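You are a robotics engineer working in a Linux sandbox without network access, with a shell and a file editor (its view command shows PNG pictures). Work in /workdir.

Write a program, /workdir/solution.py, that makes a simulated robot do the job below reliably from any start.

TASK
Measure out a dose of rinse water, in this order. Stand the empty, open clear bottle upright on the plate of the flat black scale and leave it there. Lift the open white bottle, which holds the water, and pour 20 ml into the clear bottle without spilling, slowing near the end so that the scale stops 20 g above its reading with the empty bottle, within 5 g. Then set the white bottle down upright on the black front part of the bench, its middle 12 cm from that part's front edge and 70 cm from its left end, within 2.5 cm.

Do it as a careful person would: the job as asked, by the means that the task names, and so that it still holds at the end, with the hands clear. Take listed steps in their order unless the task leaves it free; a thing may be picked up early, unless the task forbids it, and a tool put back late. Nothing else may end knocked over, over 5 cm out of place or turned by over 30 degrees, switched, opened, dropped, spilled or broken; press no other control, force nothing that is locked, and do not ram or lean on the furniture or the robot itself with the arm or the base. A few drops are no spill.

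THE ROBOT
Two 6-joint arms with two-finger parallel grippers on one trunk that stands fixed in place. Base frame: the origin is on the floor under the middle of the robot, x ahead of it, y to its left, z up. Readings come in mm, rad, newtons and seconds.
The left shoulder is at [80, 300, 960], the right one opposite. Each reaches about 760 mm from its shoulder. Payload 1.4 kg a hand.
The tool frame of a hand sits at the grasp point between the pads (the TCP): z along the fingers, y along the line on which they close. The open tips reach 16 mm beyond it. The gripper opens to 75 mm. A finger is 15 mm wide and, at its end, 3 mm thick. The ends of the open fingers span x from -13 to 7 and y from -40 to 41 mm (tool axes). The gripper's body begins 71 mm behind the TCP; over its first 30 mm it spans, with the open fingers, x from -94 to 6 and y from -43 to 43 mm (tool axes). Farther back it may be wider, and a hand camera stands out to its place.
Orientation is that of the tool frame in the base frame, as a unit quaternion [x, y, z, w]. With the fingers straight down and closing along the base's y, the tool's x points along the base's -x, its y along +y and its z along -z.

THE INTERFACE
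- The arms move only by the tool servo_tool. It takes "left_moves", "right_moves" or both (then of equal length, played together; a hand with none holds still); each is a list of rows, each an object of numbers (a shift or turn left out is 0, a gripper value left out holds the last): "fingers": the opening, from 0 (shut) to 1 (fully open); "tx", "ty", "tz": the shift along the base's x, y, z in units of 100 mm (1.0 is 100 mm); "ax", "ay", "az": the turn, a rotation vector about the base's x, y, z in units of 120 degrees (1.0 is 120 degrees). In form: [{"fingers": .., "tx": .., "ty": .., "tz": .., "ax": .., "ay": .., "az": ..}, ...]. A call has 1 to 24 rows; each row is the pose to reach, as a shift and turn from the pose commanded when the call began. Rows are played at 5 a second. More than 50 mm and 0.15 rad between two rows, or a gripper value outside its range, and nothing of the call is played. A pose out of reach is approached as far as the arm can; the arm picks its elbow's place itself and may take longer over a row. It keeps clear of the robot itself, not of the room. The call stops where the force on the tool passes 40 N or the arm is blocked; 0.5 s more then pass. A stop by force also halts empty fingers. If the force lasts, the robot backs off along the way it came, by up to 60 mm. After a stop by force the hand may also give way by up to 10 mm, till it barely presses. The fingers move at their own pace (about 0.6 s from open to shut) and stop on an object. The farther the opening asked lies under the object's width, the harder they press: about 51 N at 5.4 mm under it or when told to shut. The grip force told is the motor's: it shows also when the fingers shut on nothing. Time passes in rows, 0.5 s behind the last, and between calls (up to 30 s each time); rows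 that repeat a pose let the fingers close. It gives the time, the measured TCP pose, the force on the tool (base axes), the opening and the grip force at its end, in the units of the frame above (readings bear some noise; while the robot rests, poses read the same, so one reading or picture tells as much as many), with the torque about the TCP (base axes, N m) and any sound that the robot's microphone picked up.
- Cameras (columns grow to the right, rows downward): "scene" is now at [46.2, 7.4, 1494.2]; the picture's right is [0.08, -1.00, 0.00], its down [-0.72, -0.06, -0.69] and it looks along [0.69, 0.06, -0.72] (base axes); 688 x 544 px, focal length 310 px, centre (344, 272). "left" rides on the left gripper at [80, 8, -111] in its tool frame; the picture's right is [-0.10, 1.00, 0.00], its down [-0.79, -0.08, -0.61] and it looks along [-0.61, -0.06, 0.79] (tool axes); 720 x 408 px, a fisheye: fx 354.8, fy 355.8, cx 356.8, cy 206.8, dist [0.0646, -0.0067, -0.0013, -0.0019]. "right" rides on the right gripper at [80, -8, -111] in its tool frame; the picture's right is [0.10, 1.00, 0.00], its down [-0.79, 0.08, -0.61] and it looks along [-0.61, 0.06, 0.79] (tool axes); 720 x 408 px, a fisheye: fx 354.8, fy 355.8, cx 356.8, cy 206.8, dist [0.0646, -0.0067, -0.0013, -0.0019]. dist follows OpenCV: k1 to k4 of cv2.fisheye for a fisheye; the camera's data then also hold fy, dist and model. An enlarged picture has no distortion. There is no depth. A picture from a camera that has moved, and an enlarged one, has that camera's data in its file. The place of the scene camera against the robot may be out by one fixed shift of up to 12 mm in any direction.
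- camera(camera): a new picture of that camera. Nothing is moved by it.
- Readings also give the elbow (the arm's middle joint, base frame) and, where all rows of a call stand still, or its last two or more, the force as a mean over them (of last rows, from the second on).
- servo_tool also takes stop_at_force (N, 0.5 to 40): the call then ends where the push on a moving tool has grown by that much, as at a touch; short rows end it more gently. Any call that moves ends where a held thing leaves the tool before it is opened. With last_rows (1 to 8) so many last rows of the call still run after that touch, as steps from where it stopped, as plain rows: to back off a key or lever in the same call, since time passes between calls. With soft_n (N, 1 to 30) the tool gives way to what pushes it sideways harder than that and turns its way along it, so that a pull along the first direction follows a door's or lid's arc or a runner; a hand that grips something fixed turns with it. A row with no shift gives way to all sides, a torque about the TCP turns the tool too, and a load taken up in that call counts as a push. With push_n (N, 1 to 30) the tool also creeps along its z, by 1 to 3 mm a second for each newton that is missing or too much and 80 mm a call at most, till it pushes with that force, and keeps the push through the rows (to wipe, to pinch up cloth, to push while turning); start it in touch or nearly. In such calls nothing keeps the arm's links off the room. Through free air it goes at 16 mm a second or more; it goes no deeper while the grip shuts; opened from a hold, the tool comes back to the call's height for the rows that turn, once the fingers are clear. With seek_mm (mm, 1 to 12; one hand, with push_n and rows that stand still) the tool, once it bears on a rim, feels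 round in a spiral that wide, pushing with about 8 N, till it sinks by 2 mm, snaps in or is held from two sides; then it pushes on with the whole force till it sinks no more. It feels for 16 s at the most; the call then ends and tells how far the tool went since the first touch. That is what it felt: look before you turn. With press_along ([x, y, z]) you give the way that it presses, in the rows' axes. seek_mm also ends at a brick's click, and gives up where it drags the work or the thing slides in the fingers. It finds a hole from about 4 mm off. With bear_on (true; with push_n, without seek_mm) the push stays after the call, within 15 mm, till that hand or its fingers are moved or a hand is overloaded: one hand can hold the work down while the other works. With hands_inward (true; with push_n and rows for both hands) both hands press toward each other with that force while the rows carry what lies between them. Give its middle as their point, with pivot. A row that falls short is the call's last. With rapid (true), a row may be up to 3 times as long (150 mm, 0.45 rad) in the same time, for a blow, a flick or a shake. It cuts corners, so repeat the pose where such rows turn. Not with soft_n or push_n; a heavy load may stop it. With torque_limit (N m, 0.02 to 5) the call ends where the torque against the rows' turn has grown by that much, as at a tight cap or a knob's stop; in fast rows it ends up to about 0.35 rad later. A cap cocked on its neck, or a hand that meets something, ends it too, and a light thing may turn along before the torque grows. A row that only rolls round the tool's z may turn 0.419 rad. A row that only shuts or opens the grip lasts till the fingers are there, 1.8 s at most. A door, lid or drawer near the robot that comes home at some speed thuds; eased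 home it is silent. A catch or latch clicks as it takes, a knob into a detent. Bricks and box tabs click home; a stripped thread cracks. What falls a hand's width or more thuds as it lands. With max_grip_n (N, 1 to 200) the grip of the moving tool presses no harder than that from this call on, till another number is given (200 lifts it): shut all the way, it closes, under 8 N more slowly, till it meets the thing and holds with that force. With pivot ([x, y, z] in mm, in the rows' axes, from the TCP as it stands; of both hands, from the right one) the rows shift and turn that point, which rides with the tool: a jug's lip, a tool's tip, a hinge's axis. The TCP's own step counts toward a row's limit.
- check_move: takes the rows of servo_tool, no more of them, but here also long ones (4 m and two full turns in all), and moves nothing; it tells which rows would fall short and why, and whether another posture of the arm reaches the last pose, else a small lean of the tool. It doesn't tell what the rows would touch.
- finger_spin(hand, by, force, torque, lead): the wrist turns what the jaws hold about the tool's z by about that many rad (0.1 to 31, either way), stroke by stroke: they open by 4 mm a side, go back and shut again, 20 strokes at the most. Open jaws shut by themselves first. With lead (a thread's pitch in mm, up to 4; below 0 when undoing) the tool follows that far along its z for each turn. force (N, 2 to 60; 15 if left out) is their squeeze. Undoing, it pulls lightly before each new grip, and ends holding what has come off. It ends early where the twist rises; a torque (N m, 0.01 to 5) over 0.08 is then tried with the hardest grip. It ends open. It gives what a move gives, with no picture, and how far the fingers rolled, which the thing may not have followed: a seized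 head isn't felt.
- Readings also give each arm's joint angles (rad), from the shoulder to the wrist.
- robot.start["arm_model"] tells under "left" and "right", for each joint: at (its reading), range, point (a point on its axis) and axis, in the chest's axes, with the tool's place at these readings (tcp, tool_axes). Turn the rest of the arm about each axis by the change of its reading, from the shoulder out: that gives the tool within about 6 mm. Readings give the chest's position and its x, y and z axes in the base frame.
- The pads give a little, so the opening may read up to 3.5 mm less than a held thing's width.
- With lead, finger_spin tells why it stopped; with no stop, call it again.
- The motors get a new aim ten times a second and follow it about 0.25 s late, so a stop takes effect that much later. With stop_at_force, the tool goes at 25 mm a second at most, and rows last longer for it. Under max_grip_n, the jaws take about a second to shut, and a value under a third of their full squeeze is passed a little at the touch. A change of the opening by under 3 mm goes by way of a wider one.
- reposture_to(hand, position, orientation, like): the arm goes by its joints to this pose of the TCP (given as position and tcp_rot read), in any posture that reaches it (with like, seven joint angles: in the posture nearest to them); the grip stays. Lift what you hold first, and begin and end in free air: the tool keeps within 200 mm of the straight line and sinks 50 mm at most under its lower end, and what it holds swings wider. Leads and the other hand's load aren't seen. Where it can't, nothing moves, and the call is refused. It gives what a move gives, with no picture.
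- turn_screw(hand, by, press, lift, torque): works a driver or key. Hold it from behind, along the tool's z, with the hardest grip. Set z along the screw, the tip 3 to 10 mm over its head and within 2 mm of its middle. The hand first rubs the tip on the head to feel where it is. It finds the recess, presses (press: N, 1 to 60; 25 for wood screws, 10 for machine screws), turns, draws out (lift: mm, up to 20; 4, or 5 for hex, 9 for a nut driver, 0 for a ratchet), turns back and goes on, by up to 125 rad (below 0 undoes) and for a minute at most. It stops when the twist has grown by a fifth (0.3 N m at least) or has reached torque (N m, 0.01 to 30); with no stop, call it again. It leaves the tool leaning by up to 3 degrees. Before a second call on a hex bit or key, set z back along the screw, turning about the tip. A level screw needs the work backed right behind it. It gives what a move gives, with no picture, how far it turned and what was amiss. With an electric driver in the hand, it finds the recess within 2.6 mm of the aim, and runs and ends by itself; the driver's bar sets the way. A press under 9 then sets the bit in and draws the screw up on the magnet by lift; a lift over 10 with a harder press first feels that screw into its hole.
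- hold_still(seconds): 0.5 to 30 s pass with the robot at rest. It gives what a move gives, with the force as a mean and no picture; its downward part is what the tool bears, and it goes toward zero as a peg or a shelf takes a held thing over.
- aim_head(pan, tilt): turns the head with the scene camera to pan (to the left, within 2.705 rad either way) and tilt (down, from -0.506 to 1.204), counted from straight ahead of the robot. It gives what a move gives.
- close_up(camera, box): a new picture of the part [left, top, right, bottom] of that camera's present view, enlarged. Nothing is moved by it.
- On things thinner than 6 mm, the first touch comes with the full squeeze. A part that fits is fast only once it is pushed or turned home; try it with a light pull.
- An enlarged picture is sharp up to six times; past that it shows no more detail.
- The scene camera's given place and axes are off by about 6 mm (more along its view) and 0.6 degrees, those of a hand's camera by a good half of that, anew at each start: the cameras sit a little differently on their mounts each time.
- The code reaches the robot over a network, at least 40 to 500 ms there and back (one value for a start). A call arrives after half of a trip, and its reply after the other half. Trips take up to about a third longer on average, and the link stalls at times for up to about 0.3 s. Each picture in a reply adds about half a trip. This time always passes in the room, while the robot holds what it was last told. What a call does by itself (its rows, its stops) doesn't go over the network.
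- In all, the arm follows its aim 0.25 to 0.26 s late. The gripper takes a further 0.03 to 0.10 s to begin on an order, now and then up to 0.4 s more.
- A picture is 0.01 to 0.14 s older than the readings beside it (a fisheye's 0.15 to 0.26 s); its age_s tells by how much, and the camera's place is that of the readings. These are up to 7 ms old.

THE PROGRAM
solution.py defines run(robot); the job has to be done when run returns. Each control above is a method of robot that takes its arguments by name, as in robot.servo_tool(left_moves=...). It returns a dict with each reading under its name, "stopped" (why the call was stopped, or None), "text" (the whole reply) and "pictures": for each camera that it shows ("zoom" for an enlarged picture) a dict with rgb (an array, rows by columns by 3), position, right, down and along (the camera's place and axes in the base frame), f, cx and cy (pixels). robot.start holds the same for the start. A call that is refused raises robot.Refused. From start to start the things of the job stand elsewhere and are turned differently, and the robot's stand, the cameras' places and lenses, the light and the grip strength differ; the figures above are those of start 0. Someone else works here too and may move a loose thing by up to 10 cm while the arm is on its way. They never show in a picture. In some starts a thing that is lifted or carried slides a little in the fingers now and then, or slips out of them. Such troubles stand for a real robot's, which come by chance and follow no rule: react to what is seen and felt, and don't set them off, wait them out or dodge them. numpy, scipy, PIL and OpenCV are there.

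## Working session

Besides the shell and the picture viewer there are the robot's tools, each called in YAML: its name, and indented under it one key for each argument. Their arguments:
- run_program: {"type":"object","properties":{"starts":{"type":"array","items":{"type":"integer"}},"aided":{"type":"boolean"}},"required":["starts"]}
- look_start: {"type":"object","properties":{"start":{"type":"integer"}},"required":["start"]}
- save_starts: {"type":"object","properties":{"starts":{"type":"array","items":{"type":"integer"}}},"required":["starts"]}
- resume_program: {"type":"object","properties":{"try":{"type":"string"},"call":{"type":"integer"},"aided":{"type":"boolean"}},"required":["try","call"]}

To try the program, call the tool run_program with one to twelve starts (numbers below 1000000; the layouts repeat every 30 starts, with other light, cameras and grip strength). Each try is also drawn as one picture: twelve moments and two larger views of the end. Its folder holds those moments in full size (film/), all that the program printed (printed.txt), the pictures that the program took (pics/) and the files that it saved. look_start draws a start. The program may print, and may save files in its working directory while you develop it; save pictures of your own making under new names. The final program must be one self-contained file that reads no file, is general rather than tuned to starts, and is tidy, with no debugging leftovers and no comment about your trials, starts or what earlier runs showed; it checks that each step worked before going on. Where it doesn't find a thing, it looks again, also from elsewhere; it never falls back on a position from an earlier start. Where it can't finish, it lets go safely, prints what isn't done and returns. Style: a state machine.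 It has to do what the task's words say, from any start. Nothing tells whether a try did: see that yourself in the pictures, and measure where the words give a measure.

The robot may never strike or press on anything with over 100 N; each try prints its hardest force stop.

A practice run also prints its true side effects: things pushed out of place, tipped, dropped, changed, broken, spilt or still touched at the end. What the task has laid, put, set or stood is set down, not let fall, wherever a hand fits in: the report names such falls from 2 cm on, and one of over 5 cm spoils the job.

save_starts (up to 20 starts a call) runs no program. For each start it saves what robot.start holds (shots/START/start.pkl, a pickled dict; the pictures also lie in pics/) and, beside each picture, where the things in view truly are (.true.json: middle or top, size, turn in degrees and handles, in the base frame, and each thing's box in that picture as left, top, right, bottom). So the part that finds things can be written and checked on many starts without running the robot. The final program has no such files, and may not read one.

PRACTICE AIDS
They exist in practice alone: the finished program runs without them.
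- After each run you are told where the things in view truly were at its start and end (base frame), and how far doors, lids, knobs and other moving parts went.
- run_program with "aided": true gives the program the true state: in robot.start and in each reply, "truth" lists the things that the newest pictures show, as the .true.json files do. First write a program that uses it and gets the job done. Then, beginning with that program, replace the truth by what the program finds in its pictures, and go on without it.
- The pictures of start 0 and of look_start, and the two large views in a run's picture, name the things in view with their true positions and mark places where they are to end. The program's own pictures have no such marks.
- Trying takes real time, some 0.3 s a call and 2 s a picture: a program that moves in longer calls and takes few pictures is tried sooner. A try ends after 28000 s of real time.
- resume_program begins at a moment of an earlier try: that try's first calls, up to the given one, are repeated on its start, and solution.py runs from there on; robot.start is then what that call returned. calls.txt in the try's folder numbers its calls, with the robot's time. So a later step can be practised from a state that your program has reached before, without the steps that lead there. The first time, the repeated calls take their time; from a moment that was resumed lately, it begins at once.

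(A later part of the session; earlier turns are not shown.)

run_program:
  starts: [10,11,12,13,14,15,16,17]
  aided: true

```text
start 10: the program ran to its end; ended at 212 s after 179 calls; force stops 0; side effects: none; picture: runs/017_start10/film.png
truly, at the start (base frame, mm): clear spray bottle middle [513.0, 254.0, 850.0], turned -158.0 degrees; parcel scale pan top [518.0, 96.0, 778.0], turned -90.0 degrees; alcohol refill bottle middle [542.0, -83.0, 835.0], turned -28.0 degrees; repair bench top [790.0, -40.0, 760.0], turned -90.0 degrees; red refill cap middle [550.0, -250.0, 768.0], turned -90.0 degrees; parcel scale middle [500.0, 96.0, 769.0], turned -90.0 degrees; parcel scale tare button middle [414.0, 41.0, 779.0], slid to -0.0 (shut 0.0, open 2.0); red socket switch middle [700.0, 303.0, 798.0], turned to -12.0 degrees (shut -12.0, open 12.0); spray button middle [626.0, 528.0, 776.0], slid to -0.0 (shut 0.0, open 5.0); steel screw tray middle [675.0, 146.0, 766.0], turned -86.0 degrees; white phone frame middle [727.0, -319.0, 764.0], turned -63.0 degrees; white spray head middle [727.0, 559.0, 776.0], turned -73.0 degrees; main circuit board middle [741.0, -468.0, 761.0], turned -91.0 degrees; large phone battery middle [782.0, -129.0, 783.0], turned -93.0 degrees; toothbrush middle [780.0, -500.0, 768.0], turned 86.0 degrees; white tablet middle [789.0, -124.0, 773.0], turned -95.0 degrees
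truly, at the end (base frame, mm): clear spray bottle middle [500.0, 79.0, 868.0], turned 172.0 degrees; parcel scale pan top [518.0, 96.0, 778.0], turned -90.0 degrees; alcohol refill bottle middle [464.0, -142.0, 835.0], turned -31.0 degrees; repair bench top [790.0, -40.0, 760.0], turned -90.0 degrees
truly, parts that move: parcel scale tare button slides from 0 (shut) to 2 (open) mm: -0 at the start, -0 to -0 on the way, -0 at the end; red socket switch turns from -12 (shut) to 12 (open) degrees: -12 at the start, -12 to -12 on the way, -12 at the end; spray button slides from 0 (shut) to 5 (open) mm: -0 at the start, -0 to -0 on the way, -0 at the end
8] err [-0.1 -0.4  0.2] tilt 76.5 read 76.6 true 77 lip [ 0.6 -1.4  9.2]
 137.5 #109   grams 38 tilt 76.5 read 76.6 true 77 lip [ 0.6 -1.4 10.2]
 140.4 #111   glance [0.62, 1.02] err [ 0.   0.2 -0.3] tilt 77.0 read 77.2 true 78 lip [ 0.7 -1.3  9.8]
 140.4 #112   grams 38 tilt 77.0 read 77.2 true 78 lip [ 0.7 -1.3 10.8]
 144.1 #114   glance [0.63, 1.0] err [ 0.   0.1 -0.2] tilt 77.5 read 77.7 true 78 lip [ 0.7 -1.6 10.8]
 144.1 #115   grams 41 tilt 77.5 read 77.7 true 78 lip [ 0.7 -1.6 11.8]
 147.5 #117   grams 42 tilt 77.5 read 77.7 true 78 lip [ 0.7 -1.6 11.8]
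 148.7 #119   glance [0.63, 1.0] err [-0.  -0.2  0.1] tilt 78.0 read 77.9 true 78 lip [ 1.3 -2.1 10.8]
 148.7 #120   grams 44 tilt 78.0 read 77.9 true 78 lip [ 2.1 -1.5 11.8]
 152.2 #122   grams 45 tilt 78.0 read 77.9 true 78 lip [ 2.1 -1.6 11.8]
 153.4 #124   glance [0.6, 0.92] err [-0.  -0.2  0.3] tilt 78.5 read 78.9 true 79 lip [ 0.7 -1.5 12.5]
 153.4 #125   grams 51 tilt 78.5 read 78.9 true 79 lip [ 0.7 -1.5 12.5]
 156.8 #127   grams 53 tilt 78.5 read 78.9 true 79 lip [ 0.7 -1.5 12.5]
 158.0 #129   grams 54 tilt 78.8 read 79.0 true 80 lip [ 1.  -0.2 12.2]
 159.3 #131   grams 55 tilt 78.8 read 79.0 true 80 lip [ 1.  -0.1 12.2]
 160.6 #133   grams 56 tilt 78.8 read 79.0 true 80 lip [ 1.  -0.1 12.2]
 161.9 #135   grams 56 tilt 78.8 read 79.0 true 80 lip [ 1.  -0.2 12.2]
 163.1 #137   grams 56 tilt 79.0 read 79.1 true 80 lip [ 1.6 -0.9 12.2]
 164.3 #139   grams 57 tilt 79.0 read 79.1 true 80 lip [ 1.6 -0.9 12.2]
 165.6 #141   grams 57 tilt 79.0 read 79.1 true 80 lip [ 1.6 -0.9 12.2]
 166.8 #143   grams 58 tilt 79.2 read 79.5 true 80 lip [ 1.  -0.1 13.2]
 168.8 #144 WEIGH [935 s]
 169.9 #146   grams 59 tilt 63.0 read 62.9 true 63 lip [-9.6 -1.9 29.2]
 171.2 #148   grams 59 tilt 63.0 read 62.9 true 63 lip [-9.6 -2.  29.2]
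 172.6 #150   grams 59 tilt 63.0 read 62.9 true 63 lip [-9.6 -2.  29.2]
 177.9 #151 PLACE_WHITE [960 s]
 187.3 #159   lags [-0.1  1.1  1.7  1.5  2.4  6.9 -0.8] landed at 0.1
 187.3 #160   before opening [ 464. -142.  760.] 0
 191.1 #162   set white bottle offset [7.9 5.  1.4]
 191.1 #162 SURVEY [988 s]
 206.6 #171   grams 59 
 206.6 #172   look_for clear bottle 35 [1.07] [-3.1 -3.9  0. ]
 206.6 #173   look_for white bottle 85 [1.08] [-1.6 -6.5  0. ]
 206.6 #173   goal err [-1.4 -6.4  0. ] display [409.  91. 778.] 0.5846304297447205
 209.7 #175   grams 59 
 211.0 #177   grams 59 
 212.2 #179   grams 59 
Poured 21 g; the white bottle stands 4 mm from its goal.
 212.2 #179 END [1024 s]

start 11: the program ran to its end; ended at 244 s after 164 calls; force stops 0; side effects: none; picture: runs/017_start11/film.png
truly, at the start (base frame, mm): clear spray bottle middle [555.0, 230.0, 850.0], turned -77.0 degrees; parcel scale pan top [564.0, 20.0, 778.0], turned -90.0 degrees; alcohol refill bottle middle [573.0, -137.0, 835.0], turned 54.0 degrees; repair bench top [790.0, -90.0, 760.0], turned -90.0 degrees; red refill cap middle [550.0, -300.0, 768.0], turned -90.0 degrees; parcel scale tare button middle [460.0, -35.0, 779.0], slid to -0.0 (shut 0.0, open 2.0); spray button middle [626.0, 478.0, 776.0], slid to -0.0 (shut 0.0, open 5.0); red socket switch middle [700.0, 253.0, 798.0], turned to -12.0 degrees (shut -12.0, open 12.0); parcel scale middle [546.0, 20.0, 769.0], turned -90.0 degrees; white spray head middle [727.0, 509.0, 776.0], turned -73.0 degrees; white phone frame middle [727.0, -369.0, 764.0], turned -63.0 degrees; steel screw tray middle [721.0, 70.0, 766.0], turned -86.0 degrees; large phone battery middle [782.0, -179.0, 783.0], turned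 -93.0 degrees; white tablet middle [789.0, -174.0, 773.0], turned -95.0 degrees; opened smartphone middle [793.0, -181.0, 782.0], turned -93.0 degrees; black tablet middle [802.0, -184.0, 764.0], turned -93.0 degrees
truly, at the end (base frame, mm): clear spray bottle middle [541.0, 3.0, 868.0], turned -104.0 degrees; parcel scale pan top [564.0, 20.0, 778.0], turned -90.0 degrees; alcohol refill bottle middle [460.0, -191.0, 835.0], turned 50.0 degrees; repair bench top [790.0, -90.0, 760.0], turned -90.0 degrees
truly, parts that move: parcel scale tare button slides from 0 (shut) to 2 (open) mm: -0 at the start, -0 to -0 on the way, -0 at the end; spray button slides from 0 (shut) to 5 (open) mm: -0 at the start, -0 to -0 on the way, -0 at the end; red socket switch turns from -12 (shut) to 12 (open) degrees: -12 at the start, -12 to -12 on the way, -12 at the end
.5]
 150.0 # 96   glance [0.59, 1.13] err [0.  0.  0.1] tilt 75.0 read 75.0 true 76 lip [-0.3 -1.9 11.5]
 150.0 # 97   grams 38 tilt 75.0 read 75.0 true 76 lip [-0.3 -1.9 10.5]
 154.2 # 99   glance [0.57, 1.08] err [-0. -0. -0.] tilt 75.5 read 75.7 true 77 lip [-0.2 -2.3 11.2]
 154.2 #100   grams 38 tilt 75.5 read 75.7 true 77 lip [ 0.6 -1.7 10.2]
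 158.7 #102   glance [0.59, 1.09] err [ 0.   0.1 -0.2] tilt 76.0 read 75.7 true 77 lip [ 0.6 -1.7 10.2]
 158.7 #103   grams 38 tilt 76.0 read 75.7 true 77 lip [ 0.6 -1.7 10.2]
 162.9 #105   glance [0.58, 0.96] err [-0. -0.  0.] tilt 76.5 read 76.8 true 78 lip [-0.1 -2.1 10.8]
 162.9 #106   grams 40 tilt 76.5 read 76.8 true 78 lip [-0.1 -2.1 10.8]
 167.2 #108   glance [0.57, 0.97] err [-0.  -0.1 -0. ] tilt 77.0 read 77.3 true 79 lip [-0.1 -2.  10.5]
 167.2 #109   grams 45 tilt 77.0 read 77.3 true 79 lip [-0.1 -2.  10.5]
 171.6 #111   grams 47 tilt 77.0 read 77.3 true 79 lip [ 0.6 -2.8 10.5]
 173.3 #113   glance [0.52, 0.93] err [ 0.1  0.2 -0. ] tilt 77.5 read 77.6 true 79 lip [-0.1 -2.1 10.5]
 173.3 #114   grams 50 tilt 77.5 read 77.6 true 79 lip [ 0.6 -2.8 11.5]
 177.8 #116   grams 52 tilt 77.5 read 77.6 true 79 lip [ 0.6 -2.9 11.5]
 179.5 #118   grams 53 tilt 78.0 read 77.8 true 79 lip [ 1.4 -2.3 11.5]
 181.4 #120   grams 54 tilt 78.0 read 77.8 true 79 lip [ 1.4 -2.4 11.5]
 183.3 #122   grams 55 tilt 78.0 read 77.8 true 79 lip [ 1.4 -2.4 11.5]
 185.0 #124   grams 56 tilt 78.2 read 78.6 true 80 lip [ 0.8 -1.5 13.2]
 186.8 #126   grams 57 tilt 78.2 read 78.6 true 80 lip [ 0.8 -1.5 12.2]
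 188.7 #128   grams 58 tilt 78.2 read 78.6 true 80 lip [ 0.8 -1.5 12.2]
 191.2 #129 WEIGH [934 s]
 192.5 #131   grams 58 tilt 63.0 read 63.1 true 65 lip [-9.6 -2.  24.7]
 194.3 #133   grams 58 tilt 63.0 read 63.1 true 65 lip [-9.6 -2.  24.7]
 196.2 #135   grams 58 tilt 63.0 read 63.1 true 65 lip [-9.6 -2.  24.7]
 202.0 #136 PLACE_WHITE [962 s]
 213.4 #144   lags [-0.9 -0.6 -0.6 -0.3  2.2  6.  -0.4] landed at -0.4
 213.4 #145   before opening [ 460. -191.  760.] 0
 217.9 #147   set white bottle offset [ -7.8   7.5 -12.8]
 217.9 #147 SURVEY [992 s]
 235.7 #156   grams 58 
 235.7 #157   look_for clear bottle 35 [0.96] [18.8 -7.9  0. ]
 235.7 #158   look_for white bottle 85 [1.14] [14.2 -9.1  0. ]
 235.7 #158   goal err [15.  -7.9  0. ] display [476.6  12.8 778. ] -0.5616989135742188
 240.2 #160   grams 58 
 242.1 #162   grams 58 
 243.9 #164   grams 58 
Poured 20 g; the white bottle stands 2 mm from its goal.
 243.9 #164 END [1032 s]

start 12: the program ran to its end; ended at 267 s after 193 calls; force stops 0; side effects: none; picture: runs/017_start12/film.png
truly, at the start (base frame, mm): clear spray bottle middle [534.0, 249.0, 850.0], turned -47.0 degrees; parcel scale pan top [568.0, 100.0, 778.0], turned -90.0 degrees; alcohol refill bottle middle [578.0, -101.0, 835.0], turned 153.0 degrees; repair bench top [840.0, -40.0, 760.0], turned -90.0 degrees; red refill cap middle [600.0, -250.0, 768.0], turned -90.0 degrees; parcel scale middle [550.0, 100.0, 769.0], turned -90.0 degrees; parcel scale tare button middle [464.0, 45.0, 779.0], slid to -0.0 (shut 0.0, open 2.0); red socket switch middle [750.0, 303.0, 798.0], turned to -12.0 degrees (shut -12.0, open 12.0); spray button middle [676.0, 528.0, 776.0], slid to -0.0 (shut 0.0, open 5.0); steel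 screw tray middle [725.0, 150.0, 766.0], turned -86.0 degrees; white phone frame middle [777.0, -319.0, 764.0], turned -63.0 degrees; white spray head middle [777.0, 559.0, 776.0], turned -73.0 degrees; main circuit board middle [791.0, -468.0, 761.0], turned -91.0 degrees
truly, at the end (base frame, mm): clear spray bottle middle [551.0, 81.0, 868.0], turned -76.0 degrees; parcel scale pan top [568.0, 100.0, 778.0], turned -90.0 degrees; alcohol refill bottle middle [515.0, -140.0, 835.0], turned 149.0 degrees; repair bench top [840.0, -40.0, 760.0], turned -90.0 degrees
truly, parts that move: parcel scale tare button slides from 0 (shut) to 2 (open) mm: -0 at the start, -0 to -0 on the way, -0 at the end; red socket switch turns from -12 (shut) to 12 (open) degrees: -12 at the start, -12 to -12 on the way, -12 at the end; spray button slides from 0 (shut) to 5 (open) mm: -0 at the start, -0 to -0 on the way, -0 at the end
1, 0.98] err [ 0.   0.1 -0.1] tilt 77.5 read 77.6 true 76 lip [ 1.6  2.  11.5]
 172.6 #121   grams 38 tilt 77.5 read 77.6 true 76 lip [ 1.6  2.  11.5]
 176.8 #123   glance [0.61, 0.99] err [0.  0.1 0. ] tilt 78.0 read 77.9 true 77 lip [ 1.9  3.6 12.2]
 176.8 #124   grams 38 tilt 78.0 read 77.9 true 77 lip [ 2.7  4.2 13.2]
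 181.8 #127   glance [0.58, 0.96] err [-0.   0.  -0.4] tilt 78.5 read 78.6 true 77 lip [1.7 2.2 9.2]
 181.8 #128   grams 38 tilt 78.5 read 78.6 true 77 lip [1.7 2.2 9.2]
 185.7 #130   glance [0.6, 0.94] err [-0.1 -0.2 -0.4] tilt 79.0 read 79.1 true 78 lip [3.2 1.6 7.8]
 185.7 #131   grams 40 tilt 79.0 read 79.1 true 78 lip [3.2 1.6 8.8]
 190.0 #133   glance [0.61, 0.91] err [-0.   0.  -0.1] tilt 79.5 read 79.6 true 78 lip [ 2.6  2.5 10.8]
 190.0 #134   grams 43 tilt 79.5 read 79.6 true 78 lip [ 2.6  2.5 10.8]
 194.2 #136   grams 42 tilt 79.5 read 79.5 true 78 lip [ 2.6  2.4 10.8]
 198.1 #140   glance [0.6, 0.91] err [0.3 0.7 0.9] tilt 80.0 read 79.8 true 79 lip [3.3 1.6 8.5]
 198.1 #141   grams 48 tilt 80.0 read 79.8 true 79 lip [3.3 1.6 8.5]
 202.4 #143   grams 50 tilt 80.0 read 79.8 true 79 lip [3.3 1.6 8.5]
 204.1 #145   grams 51 tilt 80.5 read 80.9 true 80 lip [1.9 1.7 9.2]
 205.8 #147   grams 52 tilt 80.5 read 80.9 true 80 lip [1.9 1.7 9.2]
 207.5 #149   grams 54 tilt 80.5 read 80.9 true 80 lip [ 1.9  1.7 10.2]
 209.1 #151   grams 55 tilt 80.7 read 80.7 true 79 lip [ 1.1  1.6 11.5]
 210.7 #153   grams 56 tilt 80.7 read 80.7 true 79 lip [ 1.1  1.6 11.5]
 212.4 #155   grams 55 tilt 80.7 read 80.7 true 79 lip [ 1.9  2.2 11.5]
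 214.0 #157   grams 58 tilt 81.1 read 81.4 true 80 lip [ 2.7  2.6 11.2]
 216.6 #158 WEIGH [1080 s]
 217.8 #160   grams 60 tilt 63.0 read 62.9 true 62 lip [-7.5  1.5 29.5]
 219.5 #162   grams 60 tilt 63.0 read 62.9 true 62 lip [-7.5  1.5 29.5]
 221.1 #164   grams 60 tilt 63.0 read 62.9 true 62 lip [-7.5  1.5 29.5]
 226.8 #165 PLACE_WHITE [1107 s]
 237.4 #173   lags [-1.7 -1.1 -1.6 -1.3  2.7  6.9 -0.5] landed at 0.4
 237.4 #174   before opening [ 515. -141.  760.] 0
 241.7 #176   set white bottle offset [-4.3  5.6  8.9]
 241.7 #176 SURVEY [1133 s]
 258.9 #185   grams 60 
 258.9 #186   look_for clear bottle 35 [0.89] [ 6.5 -3.8  0. ]
 258.9 #187   look_for white bottle 85 [1.12] [ 8.  -5.6  0. ]
 258.9 #187   goal err [ 7.8 -5.7  0. ] display [469.   94.8 778. ] 0.0
 263.4 #189   grams 60 
 265.0 #191   grams 60 
 266.7 #193   grams 60 
Poured 22 g; the white bottle stands 5 mm from its goal.
 266.7 #193 END [1168 s]

start 13: the program ran to its end; ended at 303 s after 194 calls; force stops 0; side effects: none; picture: runs/017_start13/film.png
truly, at the start (base frame, mm): clear spray bottle middle [585.0, 264.0, 850.0], turned -34.0 degrees; parcel scale pan top [568.0, 49.0, 778.0], turned -90.0 degrees; alcohol refill bottle middle [609.0, -144.0, 835.0], turned -10.0 degrees; repair bench top [840.0, -90.0, 760.0], turned -90.0 degrees; red refill cap middle [600.0, -300.0, 768.0], turned -90.0 degrees; parcel scale middle [550.0, 49.0, 769.0], turned -90.0 degrees; parcel scale tare button middle [464.0, -6.0, 779.0], slid to -0.0 (shut 0.0, open 2.0); red socket switch middle [750.0, 253.0, 798.0], turned to -12.0 degrees (shut -12.0, open 12.0); white spray head middle [777.0, 509.0, 776.0], turned -73.0 degrees; steel screw tray middle [725.0, 99.0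, 766.0], turned -86.0 degrees; white phone frame middle [777.0, -369.0, 764.0], turned -63.0 degrees
truly, at the end (base frame, mm): clear spray bottle middle [541.0, 33.0, 868.0], turned -64.0 degrees; parcel scale pan top [568.0, 49.0, 778.0], turned -90.0 degrees; alcohol refill bottle middle [511.0, -184.0, 835.0], turned -13.0 degrees; repair bench top [840.0, -90.0, 760.0], turned -90.0 degrees
truly, parts that move: parcel scale tare button slides from 0 (shut) to 2 (open) mm: -0 at the start, -0 to -0 on the way, -0 at the end; red socket switch turns from -12 (shut) to 12 (open) degrees: -12 at the start, -12 to -12 on the way, -12 at the end; spray button slides from 0 (shut) to 5 (open) mm: -0 at the start, -0 to -0 on the way, -0 at the end
2.5]
 200.8 #126   grams 38 tilt 79.0 read 79.2 true 76 lip [ 2.7  5.  12.5]
 205.2 #128   glance [0.62, 0.96] err [-0.  -0.1  0. ] tilt 79.5 read 79.3 true 76 lip [ 3.3  4.4 11.5]
 205.2 #129   grams 38 tilt 79.5 read 79.3 true 76 lip [ 3.3  4.4 11.5]
 209.9 #131   glance [0.62, 0.93] err [0.1 0.2 0.2] tilt 80.0 read 80.2 true 77 lip [ 2.7  3.8 10.2]
 209.9 #132   grams 38 tilt 80.0 read 80.2 true 77 lip [ 2.7  3.8 10.2]
 214.8 #134   glance [0.61, 0.93] err [-0.1 -0.2 -0.8] tilt 80.5 read 80.5 true 77 lip [ 2.7  3.9 10.2]
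 214.8 #135   grams 40 tilt 80.5 read 80.5 true 77 lip [ 2.7  3.9 10.2]
 219.3 #137   glance [0.61, 0.89] err [ 0.   0.1 -0. ] tilt 81.0 read 81.1 true 78 lip [2.  3.3 9.8]
 219.3 #138   grams 42 tilt 81.0 read 81.1 true 78 lip [2.8 3.9 9.8]
 224.1 #140   grams 42 tilt 81.0 read 81.2 true 78 lip [ 2.8  3.9 10.8]
 226.1 #142   glance [0.64, 0.86] err [0.  0.1 0. ] tilt 81.5 read 81.6 true 78 lip [ 2.8  3.9 11.8]
 226.1 #143   grams 44 tilt 81.5 read 81.6 true 78 lip [ 2.8  3.9 11.8]
 230.4 #145   grams 46 tilt 81.5 read 81.6 true 78 lip [ 2.8  3.9 11.8]
 232.4 #147   glance [0.61, 0.87] err [-0.  -0.1  0.2] tilt 82.0 read 82.2 true 79 lip [ 2.2  4.8 12.5]
 232.4 #148   grams 49 tilt 82.0 read 82.2 true 79 lip [ 2.2  4.8 12.5]
 236.4 #150   grams 50 tilt 82.0 read 82.2 true 79 lip [ 2.2  4.7 12.5]
 238.3 #152   grams 52 tilt 82.5 read 82.6 true 79 lip [ 2.2  4.6 12.5]
 240.3 #154   grams 55 tilt 82.5 read 82.6 true 79 lip [ 2.8  3.8 12.5]
 242.3 #156   grams 57 tilt 82.5 read 82.6 true 79 lip [ 2.8  3.9 12.5]
 244.3 #158   grams 58 tilt 82.5 read 82.6 true 79 lip [ 2.8  3.9 12.5]
 247.1 #159 WEIGH [1151 s]
 248.5 #161   grams 59 tilt 63.0 read 63.2 true 60 lip [-9.5  4.3 30. ]
 250.5 #163   grams 59 tilt 63.0 read 63.2 true 60 lip [-9.5  4.3 30. ]
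 252.5 #165   grams 59 tilt 63.0 read 63.2 true 60 lip [-9.5  4.3 30. ]
 258.5 #166 PLACE_WHITE [1176 s]
 270.2 #174   lags [-1.3 -0.   1.2  0.6  3.2  7.2 -0.7] landed at 0.5
 270.2 #175   before opening [ 511. -185.  760.] 0
 274.9 #177   set white bottle offset [-22.    5.   18.2]
 274.9 #177 SURVEY [1204 s]
 293.1 #186   grams 59 
 293.1 #187   look_for clear bottle 35 [0.85] [20.9 -0.6  0. ]
 293.1 #188   look_for white bottle 85 [1.04] [15.1 -2.8 -0. ]
 293.1 #188   goal err [16.4  1.4  0. ] display [482.4  49.1 778. ] -0.8303146362304688
 298.3 #190   grams 59 
 300.3 #192   grams 59 
 302.2 #194   grams 59 
Poured 21 g; the white bottle stands 2 mm from its goal.
 302.2 #194 END [1245 s]

start 14: the program ran to its end; ended at 269 s after 180 calls; force stops 0; side effects: none; picture: runs/017_start14/film.png
truly, at the start (base frame, mm): clear spray bottle middle [586.0, 173.0, 850.0], turned 109.0 degrees; parcel scale pan top [644.0, 20.0, 778.0], turned -90.0 degrees; alcohol refill bottle middle [645.0, -157.0, 835.0], turned 143.0 degrees; repair bench top [890.0, -90.0, 760.0], turned -90.0 degrees; red refill cap middle [650.0, -300.0, 768.0], turned -90.0 degrees; parcel scale tare button middle [540.0, -35.0, 779.0], slid to -0.0 (shut 0.0, open 2.0); parcel scale middle [626.0, 20.0, 769.0], turned -90.0 degrees; spray button middle [726.0, 478.0, 776.0], slid to -0.0 (shut 0.0, open 5.0); red socket switch middle [800.0, 253.0, 798.0], turned to -12.0 degrees (shut -12.0, open 12.0); white spray head middle [827.0, 509.0, 776.0], turned -73.0 degrees
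truly, at the end (base frame, mm): clear spray bottle middle [625.0, 4.0, 868.0], turned 92.0 degrees; parcel scale pan top [644.0, 20.0, 778.0], turned -90.0 degrees; alcohol refill bottle middle [562.0, -187.0, 835.0], turned 142.0 degrees; repair bench top [890.0, -90.0, 760.0], turned -90.0 degrees
truly, parts that move: parcel scale tare button slides from 0 (shut) to 2 (open) mm: -0 at the start, -0 to -0 on the way, -0 at the end; spray button slides from 0 (shut) to 5 (open) mm: -0 at the start, -0 to -0 on the way, -0 at the end; red socket switch turns from -12 (shut) to 12 (open) degrees: -12 at the start, -12 to -12 on the way, -12 at the end

 169.9 #109   grams 38 tilt 77.0 read 77.1 true 76 lip [ 0.8  1.2 10.5]
 174.4 #111   glance [0.65, 0.98] err [ 0.   0.1 -0.1] tilt 77.5 read 77.6 true 77 lip [ 2.3  1.  10.2]
 174.4 #112   grams 38 tilt 77.5 read 77.6 true 77 lip [ 2.3  1.  10.2]
 178.7 #114   glance [0.66, 0.97] err [0.1 0.2 0.1] tilt 78.0 read 77.8 true 77 lip [ 0.9  1.5 11.2]
 178.7 #115   grams 38 tilt 78.0 read 77.8 true 77 lip [ 0.9  1.5 11.2]
 182.9 #117   glance [0.68, 0.92] err [ 0.  -0.1  0.4] tilt 78.5 read 78.6 true 78 lip [ 1.2  2.4 11.8]
 182.9 #118   grams 38 tilt 78.5 read 78.6 true 78 lip [ 1.2  2.4 12.8]
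 187.4 #120   glance [0.64, 0.9] err [-0.   0.  -0.5] tilt 79.0 read 79.4 true 79 lip [1.7 0.6 8.5]
 187.4 #121   grams 44 tilt 79.0 read 79.4 true 79 lip [1.7 0.6 8.5]
 191.7 #123   grams 46 tilt 79.0 read 79.4 true 79 lip [1.7 0.6 8.5]
 194.7 #126   glance [0.65, 0.9] err [0.2 0.4 0.6] tilt 79.5 read 79.7 true 79 lip [ 1.9  1.9 10.5]
 194.7 #127   grams 49 tilt 79.5 read 79.7 true 79 lip [ 1.9  1.9 10.5]
 198.8 #129   grams 51 tilt 79.5 read 79.7 true 79 lip [ 1.9  1.9 11.5]
 200.5 #131   grams 51 tilt 80.0 read 80.1 true 79 lip [ 1.1  1.6 10.5]
 202.3 #133   grams 52 tilt 80.0 read 80.1 true 79 lip [ 1.1  1.6 10.5]
 204.2 #135   grams 54 tilt 80.0 read 80.1 true 79 lip [ 1.1  1.6 11.5]
 206.0 #137   grams 55 tilt 80.0 read 80.1 true 79 lip [ 1.1  1.6 11.5]
 207.7 #139   grams 55 tilt 80.2 read 80.4 true 79 lip [ 1.1  1.2 11.5]
 209.6 #141   grams 56 tilt 80.2 read 80.4 true 79 lip [ 1.1  1.2 11.5]
 211.5 #143   grams 57 tilt 80.2 read 80.4 true 79 lip [ 1.1  1.2 11.5]
 213.3 #145   grams 58 tilt 80.2 read 80.4 true 79 lip [ 1.1  1.2 11.5]
 215.8 #146 WEIGH [1062 s]
 217.1 #148   grams 58 tilt 63.0 read 63.2 true 62 lip [-9.7  1.  28.5]
 219.0 #150   grams 58 tilt 63.0 read 63.2 true 62 lip [-9.7  1.  28.5]
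 220.9 #152   grams 58 tilt 63.0 read 63.2 true 62 lip [-9.7  1.  28.5]
 226.7 #153 PLACE_WHITE [1087 s]
 236.9 #160   lags [-0.8 -1.7 -0.3  1.4  5.1 -0.6] landed at 2.5
 236.9 #161   before opening [ 561. -187.  760.] 0
 241.4 #163   set white bottle offset [-4.4 -3.2  8.5]
 241.4 #163 SURVEY [1117 s]
 259.6 #172   grams 58 
 259.6 #173   look_for clear bottle 35 [1.1] [6.6 4.9 0. ]
 259.6 #174   look_for white bottle 85 [1.09] [5.4 2.4 0. ]
 259.6 #174   goal err [ 5.4  7.4 -0. ] display [544.2  25.2 778. ] 0.0
 264.5 #176   grams 58 
 266.3 #178   grams 58 
 268.1 #180   grams 58 
Poured 20 g; the white bottle stands 3 mm from its goal.
 268.1 #180 END [1158 s]

start 15: the program ran to its end; ended at 282 s after 226 calls; force stops 0; side effects: none; picture: runs/017_start15/film.png
truly, at the start (base frame, mm): clear spray bottle middle [592.0, 173.0, 850.0], turned -135.0 degrees; parcel scale pan top [608.0, 20.0, 778.0], turned -90.0 degrees; alcohol refill bottle middle [650.0, -178.0, 835.0], turned 32.0 degrees; repair bench top [840.0, -90.0, 760.0], turned -90.0 degrees; red refill cap middle [600.0, -300.0, 768.0], turned -90.0 degrees; parcel scale tare button middle [504.0, -35.0, 779.0], slid to -0.0 (shut 0.0, open 2.0); spray button middle [676.0, 478.0, 776.0], slid to -0.0 (shut 0.0, open 5.0); parcel scale middle [590.0, 20.0, 769.0], turned -90.0 degrees; red socket switch middle [750.0, 253.0, 798.0], turned to -12.0 degrees (shut -12.0, open 12.0); white spray head middle [777.0, 509.0, 776.0], turned -73.0 degrees; white phone frame middle [777.0, -369.0, 764.0], turned -63.0 degrees
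truly, at the end (base frame, mm): clear spray bottle middle [586.0, 5.0, 868.0], turned -158.0 degrees; parcel scale pan top [608.0, 20.0, 778.0], turned -90.0 degrees; alcohol refill bottle middle [518.0, -183.0, 835.0], turned 38.0 degrees; repair bench top [840.0, -90.0, 760.0], turned -90.0 degrees
truly, parts that move: parcel scale tare button slides from 0 (shut) to 2 (open) mm: -0 at the start, -0 to -0 on the way, -0 at the end; spray button slides from 0 (shut) to 5 (open) mm: -0 at the start, -0 to -0 on the way, -0 at the end; red socket switch turns from -12 (shut) to 12 (open) degrees: -12 at the start, -12 to -12 on the way, -12 at the end
 true 76 lip [ 1.8  9.7 10.5]
 205.3 #160   glance [0.61, 1.0] err [ 0.   0.2 -0.3] tilt 81.0 read 81.0 true 76 lip [ 1.8  9.8 11.5]
 205.3 #161   grams 38 tilt 81.0 read 81.0 true 76 lip [ 2.6 10.4 11.5]
 208.9 #163   glance [0.61, 1.0] err [0.  0.1 0.1] tilt 81.5 read 81.9 true 77 lip [ 1.9  9.7 11.2]
 208.9 #164   grams 38 tilt 81.5 read 81.9 true 77 lip [ 1.9  9.7 11.2]
 212.5 #166   glance [0.61, 0.96] err [ 0.   0.1 -0.2] tilt 82.0 read 82.3 true 78 lip [ 2.8 10.2  8.8]
 212.5 #167   grams 39 tilt 82.0 read 82.3 true 78 lip [ 2.8 10.2  8.8]
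 216.4 #169   glance [0.61, 0.94] err [-0.1 -0.  -0.5] tilt 82.5 read 82.6 true 78 lip [2.7 8.9 9.8]
 216.4 #170   grams 42 tilt 82.5 read 82.6 true 78 lip [2.7 8.9 9.8]
 219.8 #172   grams 42 tilt 82.5 read 82.6 true 78 lip [3.4 9.5 9.8]
 221.1 #174   glance [0.59, 0.93] err [0.1 0.2 0.1] tilt 83.0 read 82.8 true 78 lip [ 3.4  9.8 10.8]
 221.1 #175   grams 42 tilt 83.0 read 82.8 true 78 lip [ 3.4  9.8 11.8]
 224.1 #177   grams 42 tilt 83.0 read 82.8 true 78 lip [ 3.4  9.7 11.8]
 226.5 #180   glance [0.58, 0.93] err [0.1 0.  0.9] tilt 83.5 read 83.6 true 79 lip [ 1.9  8.4 11.5]
 226.5 #181   grams 49 tilt 83.5 read 83.6 true 79 lip [ 1.9  8.4 11.5]
 229.4 #183   grams 50 tilt 83.5 read 83.6 true 79 lip [ 2.7  9.1 11.5]
 230.8 #185   grams 51 tilt 84.0 read 83.8 true 79 lip [ 2.7  8.9 12.5]
 232.2 #187   grams 52 tilt 84.0 read 83.8 true 79 lip [ 2.7  8.9 12.5]
 233.6 #189   grams 53 tilt 84.0 read 83.8 true 79 lip [ 2.7  8.9 12.5]
 235.0 #191   grams 54 tilt 84.3 read 84.5 true 80 lip [ 2.2  9.9 12.2]
 236.4 #193   grams 57 tilt 84.3 read 84.5 true 80 lip [ 2.2  9.8 11.2]
 238.9 #194 WEIGH [1207 s]
 240.0 #196   grams 58 tilt 63.0 read 62.9 true 59 lip [-7.2  9.3 23.2]
 241.3 #198   grams 58 tilt 63.0 read 62.9 true 59 lip [-7.2  9.3 23.2]
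 242.7 #200   grams 58 tilt 63.0 read 62.9 true 59 lip [-8.   8.6 23.2]
 247.9 #201 PLACE_WHITE [1229 s]
 255.2 #206   lags [ 0.7  4.9  9.  -0.9] landed at 14.1
 255.2 #207   before opening [ 511. -185.  758.] 7
 259.1 #209   set white bottle offset [-11.7  -0.6  19.9]
 259.1 #209 SURVEY [1251 s]
 275.7 #218   grams 58 
 275.7 #219   look_for clear bottle 35 [1.07] [15.   4.5 -0. ]
 275.7 #220   look_for white bottle 85 [1.15] [12.   1.2  0. ]
 275.7 #220   goal err [12.  6.  0.] display [516.3  25.7 778. ] -0.5025863647460938
 279.1 #222   grams 58 
 280.4 #224   grams 58 
 281.8 #226   grams 58 
Poured 20 g; the white bottle stands 8 mm from its goal.
 281.8 #226 END [1287 s]

start 16: the program ran to its end; ended at 270 s after 169 calls; force stops 0; side effects: none; picture: runs/017_start16/film.png
truly, at the start (base frame, mm): clear spray bottle middle [534.0, 244.0, 850.0], turned 91.0 degrees; parcel scale pan top [552.0, 20.0, 778.0], turned -90.0 degrees; alcohol refill bottle middle [567.0, -148.0, 835.0], turned -155.0 degrees; repair bench top [790.0, -90.0, 760.0], turned -90.0 degrees; red refill cap middle [550.0, -300.0, 768.0], turned -90.0 degrees; parcel scale tare button middle [448.0, -35.0, 779.0], slid to -0.0 (shut 0.0, open 2.0); spray button middle [626.0, 478.0, 776.0], slid to -0.0 (shut 0.0, open 5.0); red socket switch middle [700.0, 253.0, 798.0], turned to -12.0 degrees (shut -12.0, open 12.0); parcel scale middle [534.0, 20.0, 769.0], turned -90.0 degrees; white spray head middle [727.0, 509.0, 776.0], turned -73.0 degrees; white phone frame middle [727.0, -369.0, 764.0], turned -63.0 degrees; steel screw tray middle [709.0, 70.0, 766.0], turned -86.0 degrees; large phone battery middle [782.0, -179.0, 783.0], turned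 -93.0 degrees; white tablet middle [789.0, -174.0, 773.0], turned -95.0 degrees; opened smartphone middle [793.0, -181.0, 782.0], turned -93.0 degrees; black tablet middle [802.0, -184.0, 764.0], turned -93.0 degrees
truly, at the end (base frame, mm): clear spray bottle middle [525.0, 3.0, 868.0], turned 63.0 degrees; parcel scale pan top [552.0, 20.0, 778.0], turned -90.0 degrees; alcohol refill bottle middle [462.0, -188.0, 835.0], turned -158.0 degrees; repair bench top [790.0, -90.0, 760.0], turned -90.0 degrees
truly, parts that move: parcel scale tare button slides from 0 (shut) to 2 (open) mm: -0 at the start, -0 to -0 on the way, -0 at the end; spray button slides from 0 (shut) to 5 (open) mm: -0 at the start, -0 to -0 on the way, -0 at the end; red socket switch turns from -12 (shut) to 12 (open) degrees: -12 at the start, -12 to -12 on the way, -12 at the end
 74.9 true 75 lip [ 0.1 -3.  11.8]
 170.6 #104   glance [0.57, 1.07] err [-0.  -0.  -0.3] tilt 75.5 read 75.6 true 76 lip [-0.3 -2.  12.5]
 170.6 #105   grams 38 tilt 75.5 read 75.6 true 76 lip [-0.3 -2.  12.5]
 175.2 #107   glance [0.58, 1.05] err [ 0.  -0.   0.3] tilt 76.0 read 75.9 true 76 lip [ 0.3 -2.9 11.5]
 175.2 #108   grams 38 tilt 76.0 read 75.9 true 76 lip [ 0.3 -2.9 11.5]
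 179.8 #110   glance [0.58, 0.97] err [-0.1 -0.3 -0.2] tilt 76.5 read 76.9 true 77 lip [ 0.4 -3.  11.2]
 179.8 #111   grams 38 tilt 76.5 read 76.9 true 77 lip [ 0.4 -3.  11.2]
 184.1 #113   glance [0.56, 0.96] err [-0.   0.  -0.1] tilt 77.0 read 77.2 true 78 lip [ 0.5 -3.   9.8]
 184.1 #114   grams 38 tilt 77.0 read 77.2 true 78 lip [ 0.5 -3.   9.8]
 188.6 #116   glance [0.57, 0.95] err [ 0.   0.1 -0.1] tilt 77.5 read 77.4 true 78 lip [ 1.3 -2.5 10.8]
 188.6 #117   grams 41 tilt 77.5 read 77.4 true 78 lip [ 1.3 -2.5 10.8]
 193.4 #119   grams 41 tilt 77.5 read 77.4 true 78 lip [ 1.3 -2.5 10.8]
 195.4 #121   glance [0.58, 0.91] err [-0.   0.  -0.1] tilt 78.0 read 78.1 true 79 lip [ 2.  -3.3 10.5]
 195.4 #122   grams 45 tilt 78.0 read 78.1 true 79 lip [ 2.  -3.3 10.5]
 200.2 #124   grams 46 tilt 78.0 read 78.1 true 79 lip [ 2.  -3.3 10.5]
 202.2 #126   glance [0.57, 0.91] err [0.1 0.1 0.5] tilt 78.5 read 78.6 true 79 lip [ 1.2 -3.2 11.5]
 202.2 #127   grams 51 tilt 78.5 read 78.6 true 79 lip [ 1.2 -3.2 11.5]
 207.2 #129   grams 52 tilt 78.5 read 78.6 true 79 lip [ 1.2 -3.3 11.5]
 209.1 #131   grams 55 tilt 79.0 read 79.2 true 80 lip [ 0.6 -2.8 11.2]
 211.1 #133   grams 58 tilt 79.0 read 79.2 true 80 lip [ 0.6 -2.8 11.2]
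 213.8 #134 WEIGH [966 s]
 215.2 #136   grams 58 tilt 63.0 read 62.9 true 63 lip [-9.6 -1.6 27.2]
 217.3 #138   grams 58 tilt 63.0 read 62.9 true 63 lip [-10.4  -2.2  27.2]
 219.3 #140   grams 58 tilt 63.0 read 62.9 true 63 lip [-10.4  -2.2  27.2]
 225.3 #141 PLACE_WHITE [996 s]
 237.3 #149   lags [-1.8 -2.9 -2.2 -0.8  1.6  5.6 -0.1] landed at -0.5
 237.3 #150   before opening [ 462. -188.  760.] 1
 242.2 #152   set white bottle offset [-2.6  7.5 -5.7]
 242.2 #152 SURVEY [1028 s]
 260.2 #161   grams 58 
 260.2 #162   look_for clear bottle 35 [1.15] [11.9 -6.3  0. ]
 260.2 #163   look_for white bottle 85 [1.18] [ 8.  -7.1  0. ]
 260.2 #163   goal err [ 8.1 -5.   0. ] display [458.6  15.2 778. ] -0.734527587890625
 265.4 #165   grams 58 
 267.4 #167   grams 58 
 269.4 #169   grams 58 
Poured 20 g; the white bottle stands 2 mm from its goal.
 269.4 #169 END [1070 s]

start 17: the program ran to its end; ended at 289 s after 183 calls; force stops 0; side effects: none; picture: runs/017_start17/film.png
truly, at the start (base frame, mm): clear spray bottle middle [632.0, 242.0, 850.0], turned -146.0 degrees; parcel scale pan top [629.0, 20.0, 778.0], turned -90.0 degrees; alcohol refill bottle middle [655.0, -161.0, 835.0], turned 109.0 degrees; repair bench top [840.0, -90.0, 760.0], turned -90.0 degrees; red refill cap middle [600.0, -300.0, 768.0], turned -90.0 degrees; parcel scale tare button middle [525.0, -35.0, 779.0], slid to -0.0 (shut 0.0, open 2.0); spray button middle [676.0, 478.0, 776.0], slid to -0.0 (shut 0.0, open 5.0); red socket switch middle [750.0, 253.0, 798.0], turned to -12.0 degrees (shut -12.0, open 12.0); parcel scale middle [611.0, 20.0, 769.0], turned -90.0 degrees; white spray head middle [777.0, 509.0, 776.0], turned -73.0 degrees; white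 phone frame middle [777.0, -369.0, 764.0], turned -63.0 degrees
truly, at the end (base frame, mm): clear spray bottle middle [604.0, 6.0, 868.0], turned -175.0 degrees; parcel scale pan top [629.0, 20.0, 778.0], turned -90.0 degrees; alcohol refill bottle middle [511.0, -186.0, 835.0], turned 110.0 degrees; repair bench top [840.0, -90.0, 760.0], turned -90.0 degrees
truly, parts that move: parcel scale tare button slides from 0 (shut) to 2 (open) mm: -0 at the start, -0 to -0 on the way, -0 at the end; spray button slides from 0 (shut) to 5 (open) mm: -0 at the start, -0 to -0 on the way, -0 at the end; red socket switch turns from -12 (shut) to 12 (open) degrees: -12 at the start, -12 to -12 on the way, -12 at the end
76 lip [0.  0.9 8.5]
 180.6 #112   grams 38 tilt 77.0 read 77.2 true 76 lip [0.6 0.1 9.5]
 185.5 #114   glance [0.62, 0.99] err [ 0.1  0.3 -0.1] tilt 77.5 read 77.7 true 77 lip [ 0.1  0.5 12.2]
 185.5 #115   grams 38 tilt 77.5 read 77.7 true 77 lip [ 0.1  0.5 12.2]
 191.4 #118   glance [0.61, 0.97] err [0.2 0.5 1. ] tilt 78.0 read 77.9 true 77 lip [ 3.1  1.3 12.2]
 191.4 #119   grams 38 tilt 78.0 read 77.9 true 77 lip [ 3.1  1.3 12.2]
 196.1 #121   glance [0.59, 0.93] err [-0.2 -0.4 -1. ] tilt 78.5 read 78.8 true 78 lip [ 2.2 -0.3  7.8]
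 196.1 #122   grams 38 tilt 78.5 read 78.8 true 78 lip [ 2.2 -0.3  7.8]
 203.5 #126   glance [0.58, 0.93] err [0.2 0.5 0.8] tilt 79.0 read 79.1 true 78 lip [ 1.   1.1 12.8]
 203.5 #127   grams 41 tilt 79.0 read 79.1 true 78 lip [ 1.   1.1 12.8]
 208.0 #129   glance [0.57, 0.92] err [-0.2 -0.7 -0.3] tilt 79.5 read 79.8 true 79 lip [0.9 0.2 9.5]
 208.0 #130   grams 44 tilt 79.5 read 79.8 true 79 lip [ 0.9  0.2 10.5]
 212.5 #132   grams 45 tilt 79.5 read 79.8 true 79 lip [ 0.9  0.1 10.5]
 214.4 #134   glance [0.57, 0.92] err [0.1 0.5 0.4] tilt 80.0 read 79.7 true 79 lip [ 1.7  0.3 10.5]
 214.4 #135   grams 48 tilt 80.0 read 79.7 true 79 lip [ 1.7  0.3 10.5]
 219.2 #137   grams 50 tilt 80.0 read 79.8 true 79 lip [ 1.7  0.3 11.5]
 221.2 #139   grams 52 tilt 80.5 read 80.5 true 79 lip [ 0.3  0.8 12.5]
 223.2 #141   grams 53 tilt 80.5 read 80.5 true 79 lip [ 0.3  0.8 12.5]
 225.2 #143   grams 55 tilt 80.5 read 80.5 true 79 lip [ 0.3  0.8 12.5]
 227.2 #145   grams 56 tilt 80.5 read 80.5 true 79 lip [ 0.3  0.8 12.5]
 229.1 #147   grams 58 tilt 80.7 read 80.9 true 80 lip [ 0.3  0.6 10.2]
 231.8 #148 WEIGH [1099 s]
 233.1 #150   grams 58 tilt 63.0 read 63.0 true 62 lip [-10.4   0.7  28.5]
 235.1 #152   grams 58 tilt 63.0 read 63.0 true 62 lip [-10.4   0.7  28.5]
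 237.2 #154   grams 58 tilt 63.0 read 63.0 true 62 lip [-10.4   0.7  28.5]
 243.1 #155 PLACE_WHITE [1121 s]
 255.3 #163   lags [ 0.9 -0.1  0.6 -0.3  2.1  6.7 -0.6] landed at 0.1
 255.3 #164   before opening [ 511. -186.  760.] 0
 260.3 #166   set white bottle offset [-3.2  1.   4.3]
 260.3 #166 SURVEY [1151 s]
 278.8 #175   grams 58 
 278.8 #176   look_for clear bottle 35 [1.07] [6.5 1.8 0. ]
 278.8 #177   look_for white bottle 85 [1.12] [ 2.9 -1.5  0. ]
 278.8 #177   goal err [ 3.1  4.2 -0. ] display [528.5  22.7 778. ] 0.0
 284.3 #179   grams 58 
 286.2 #181   grams 58 
 288.2 #183   grams 58 
Poured 20 g; the white bottle stands 2 mm from its goal.
 288.2 #183 END [1188 s]
```

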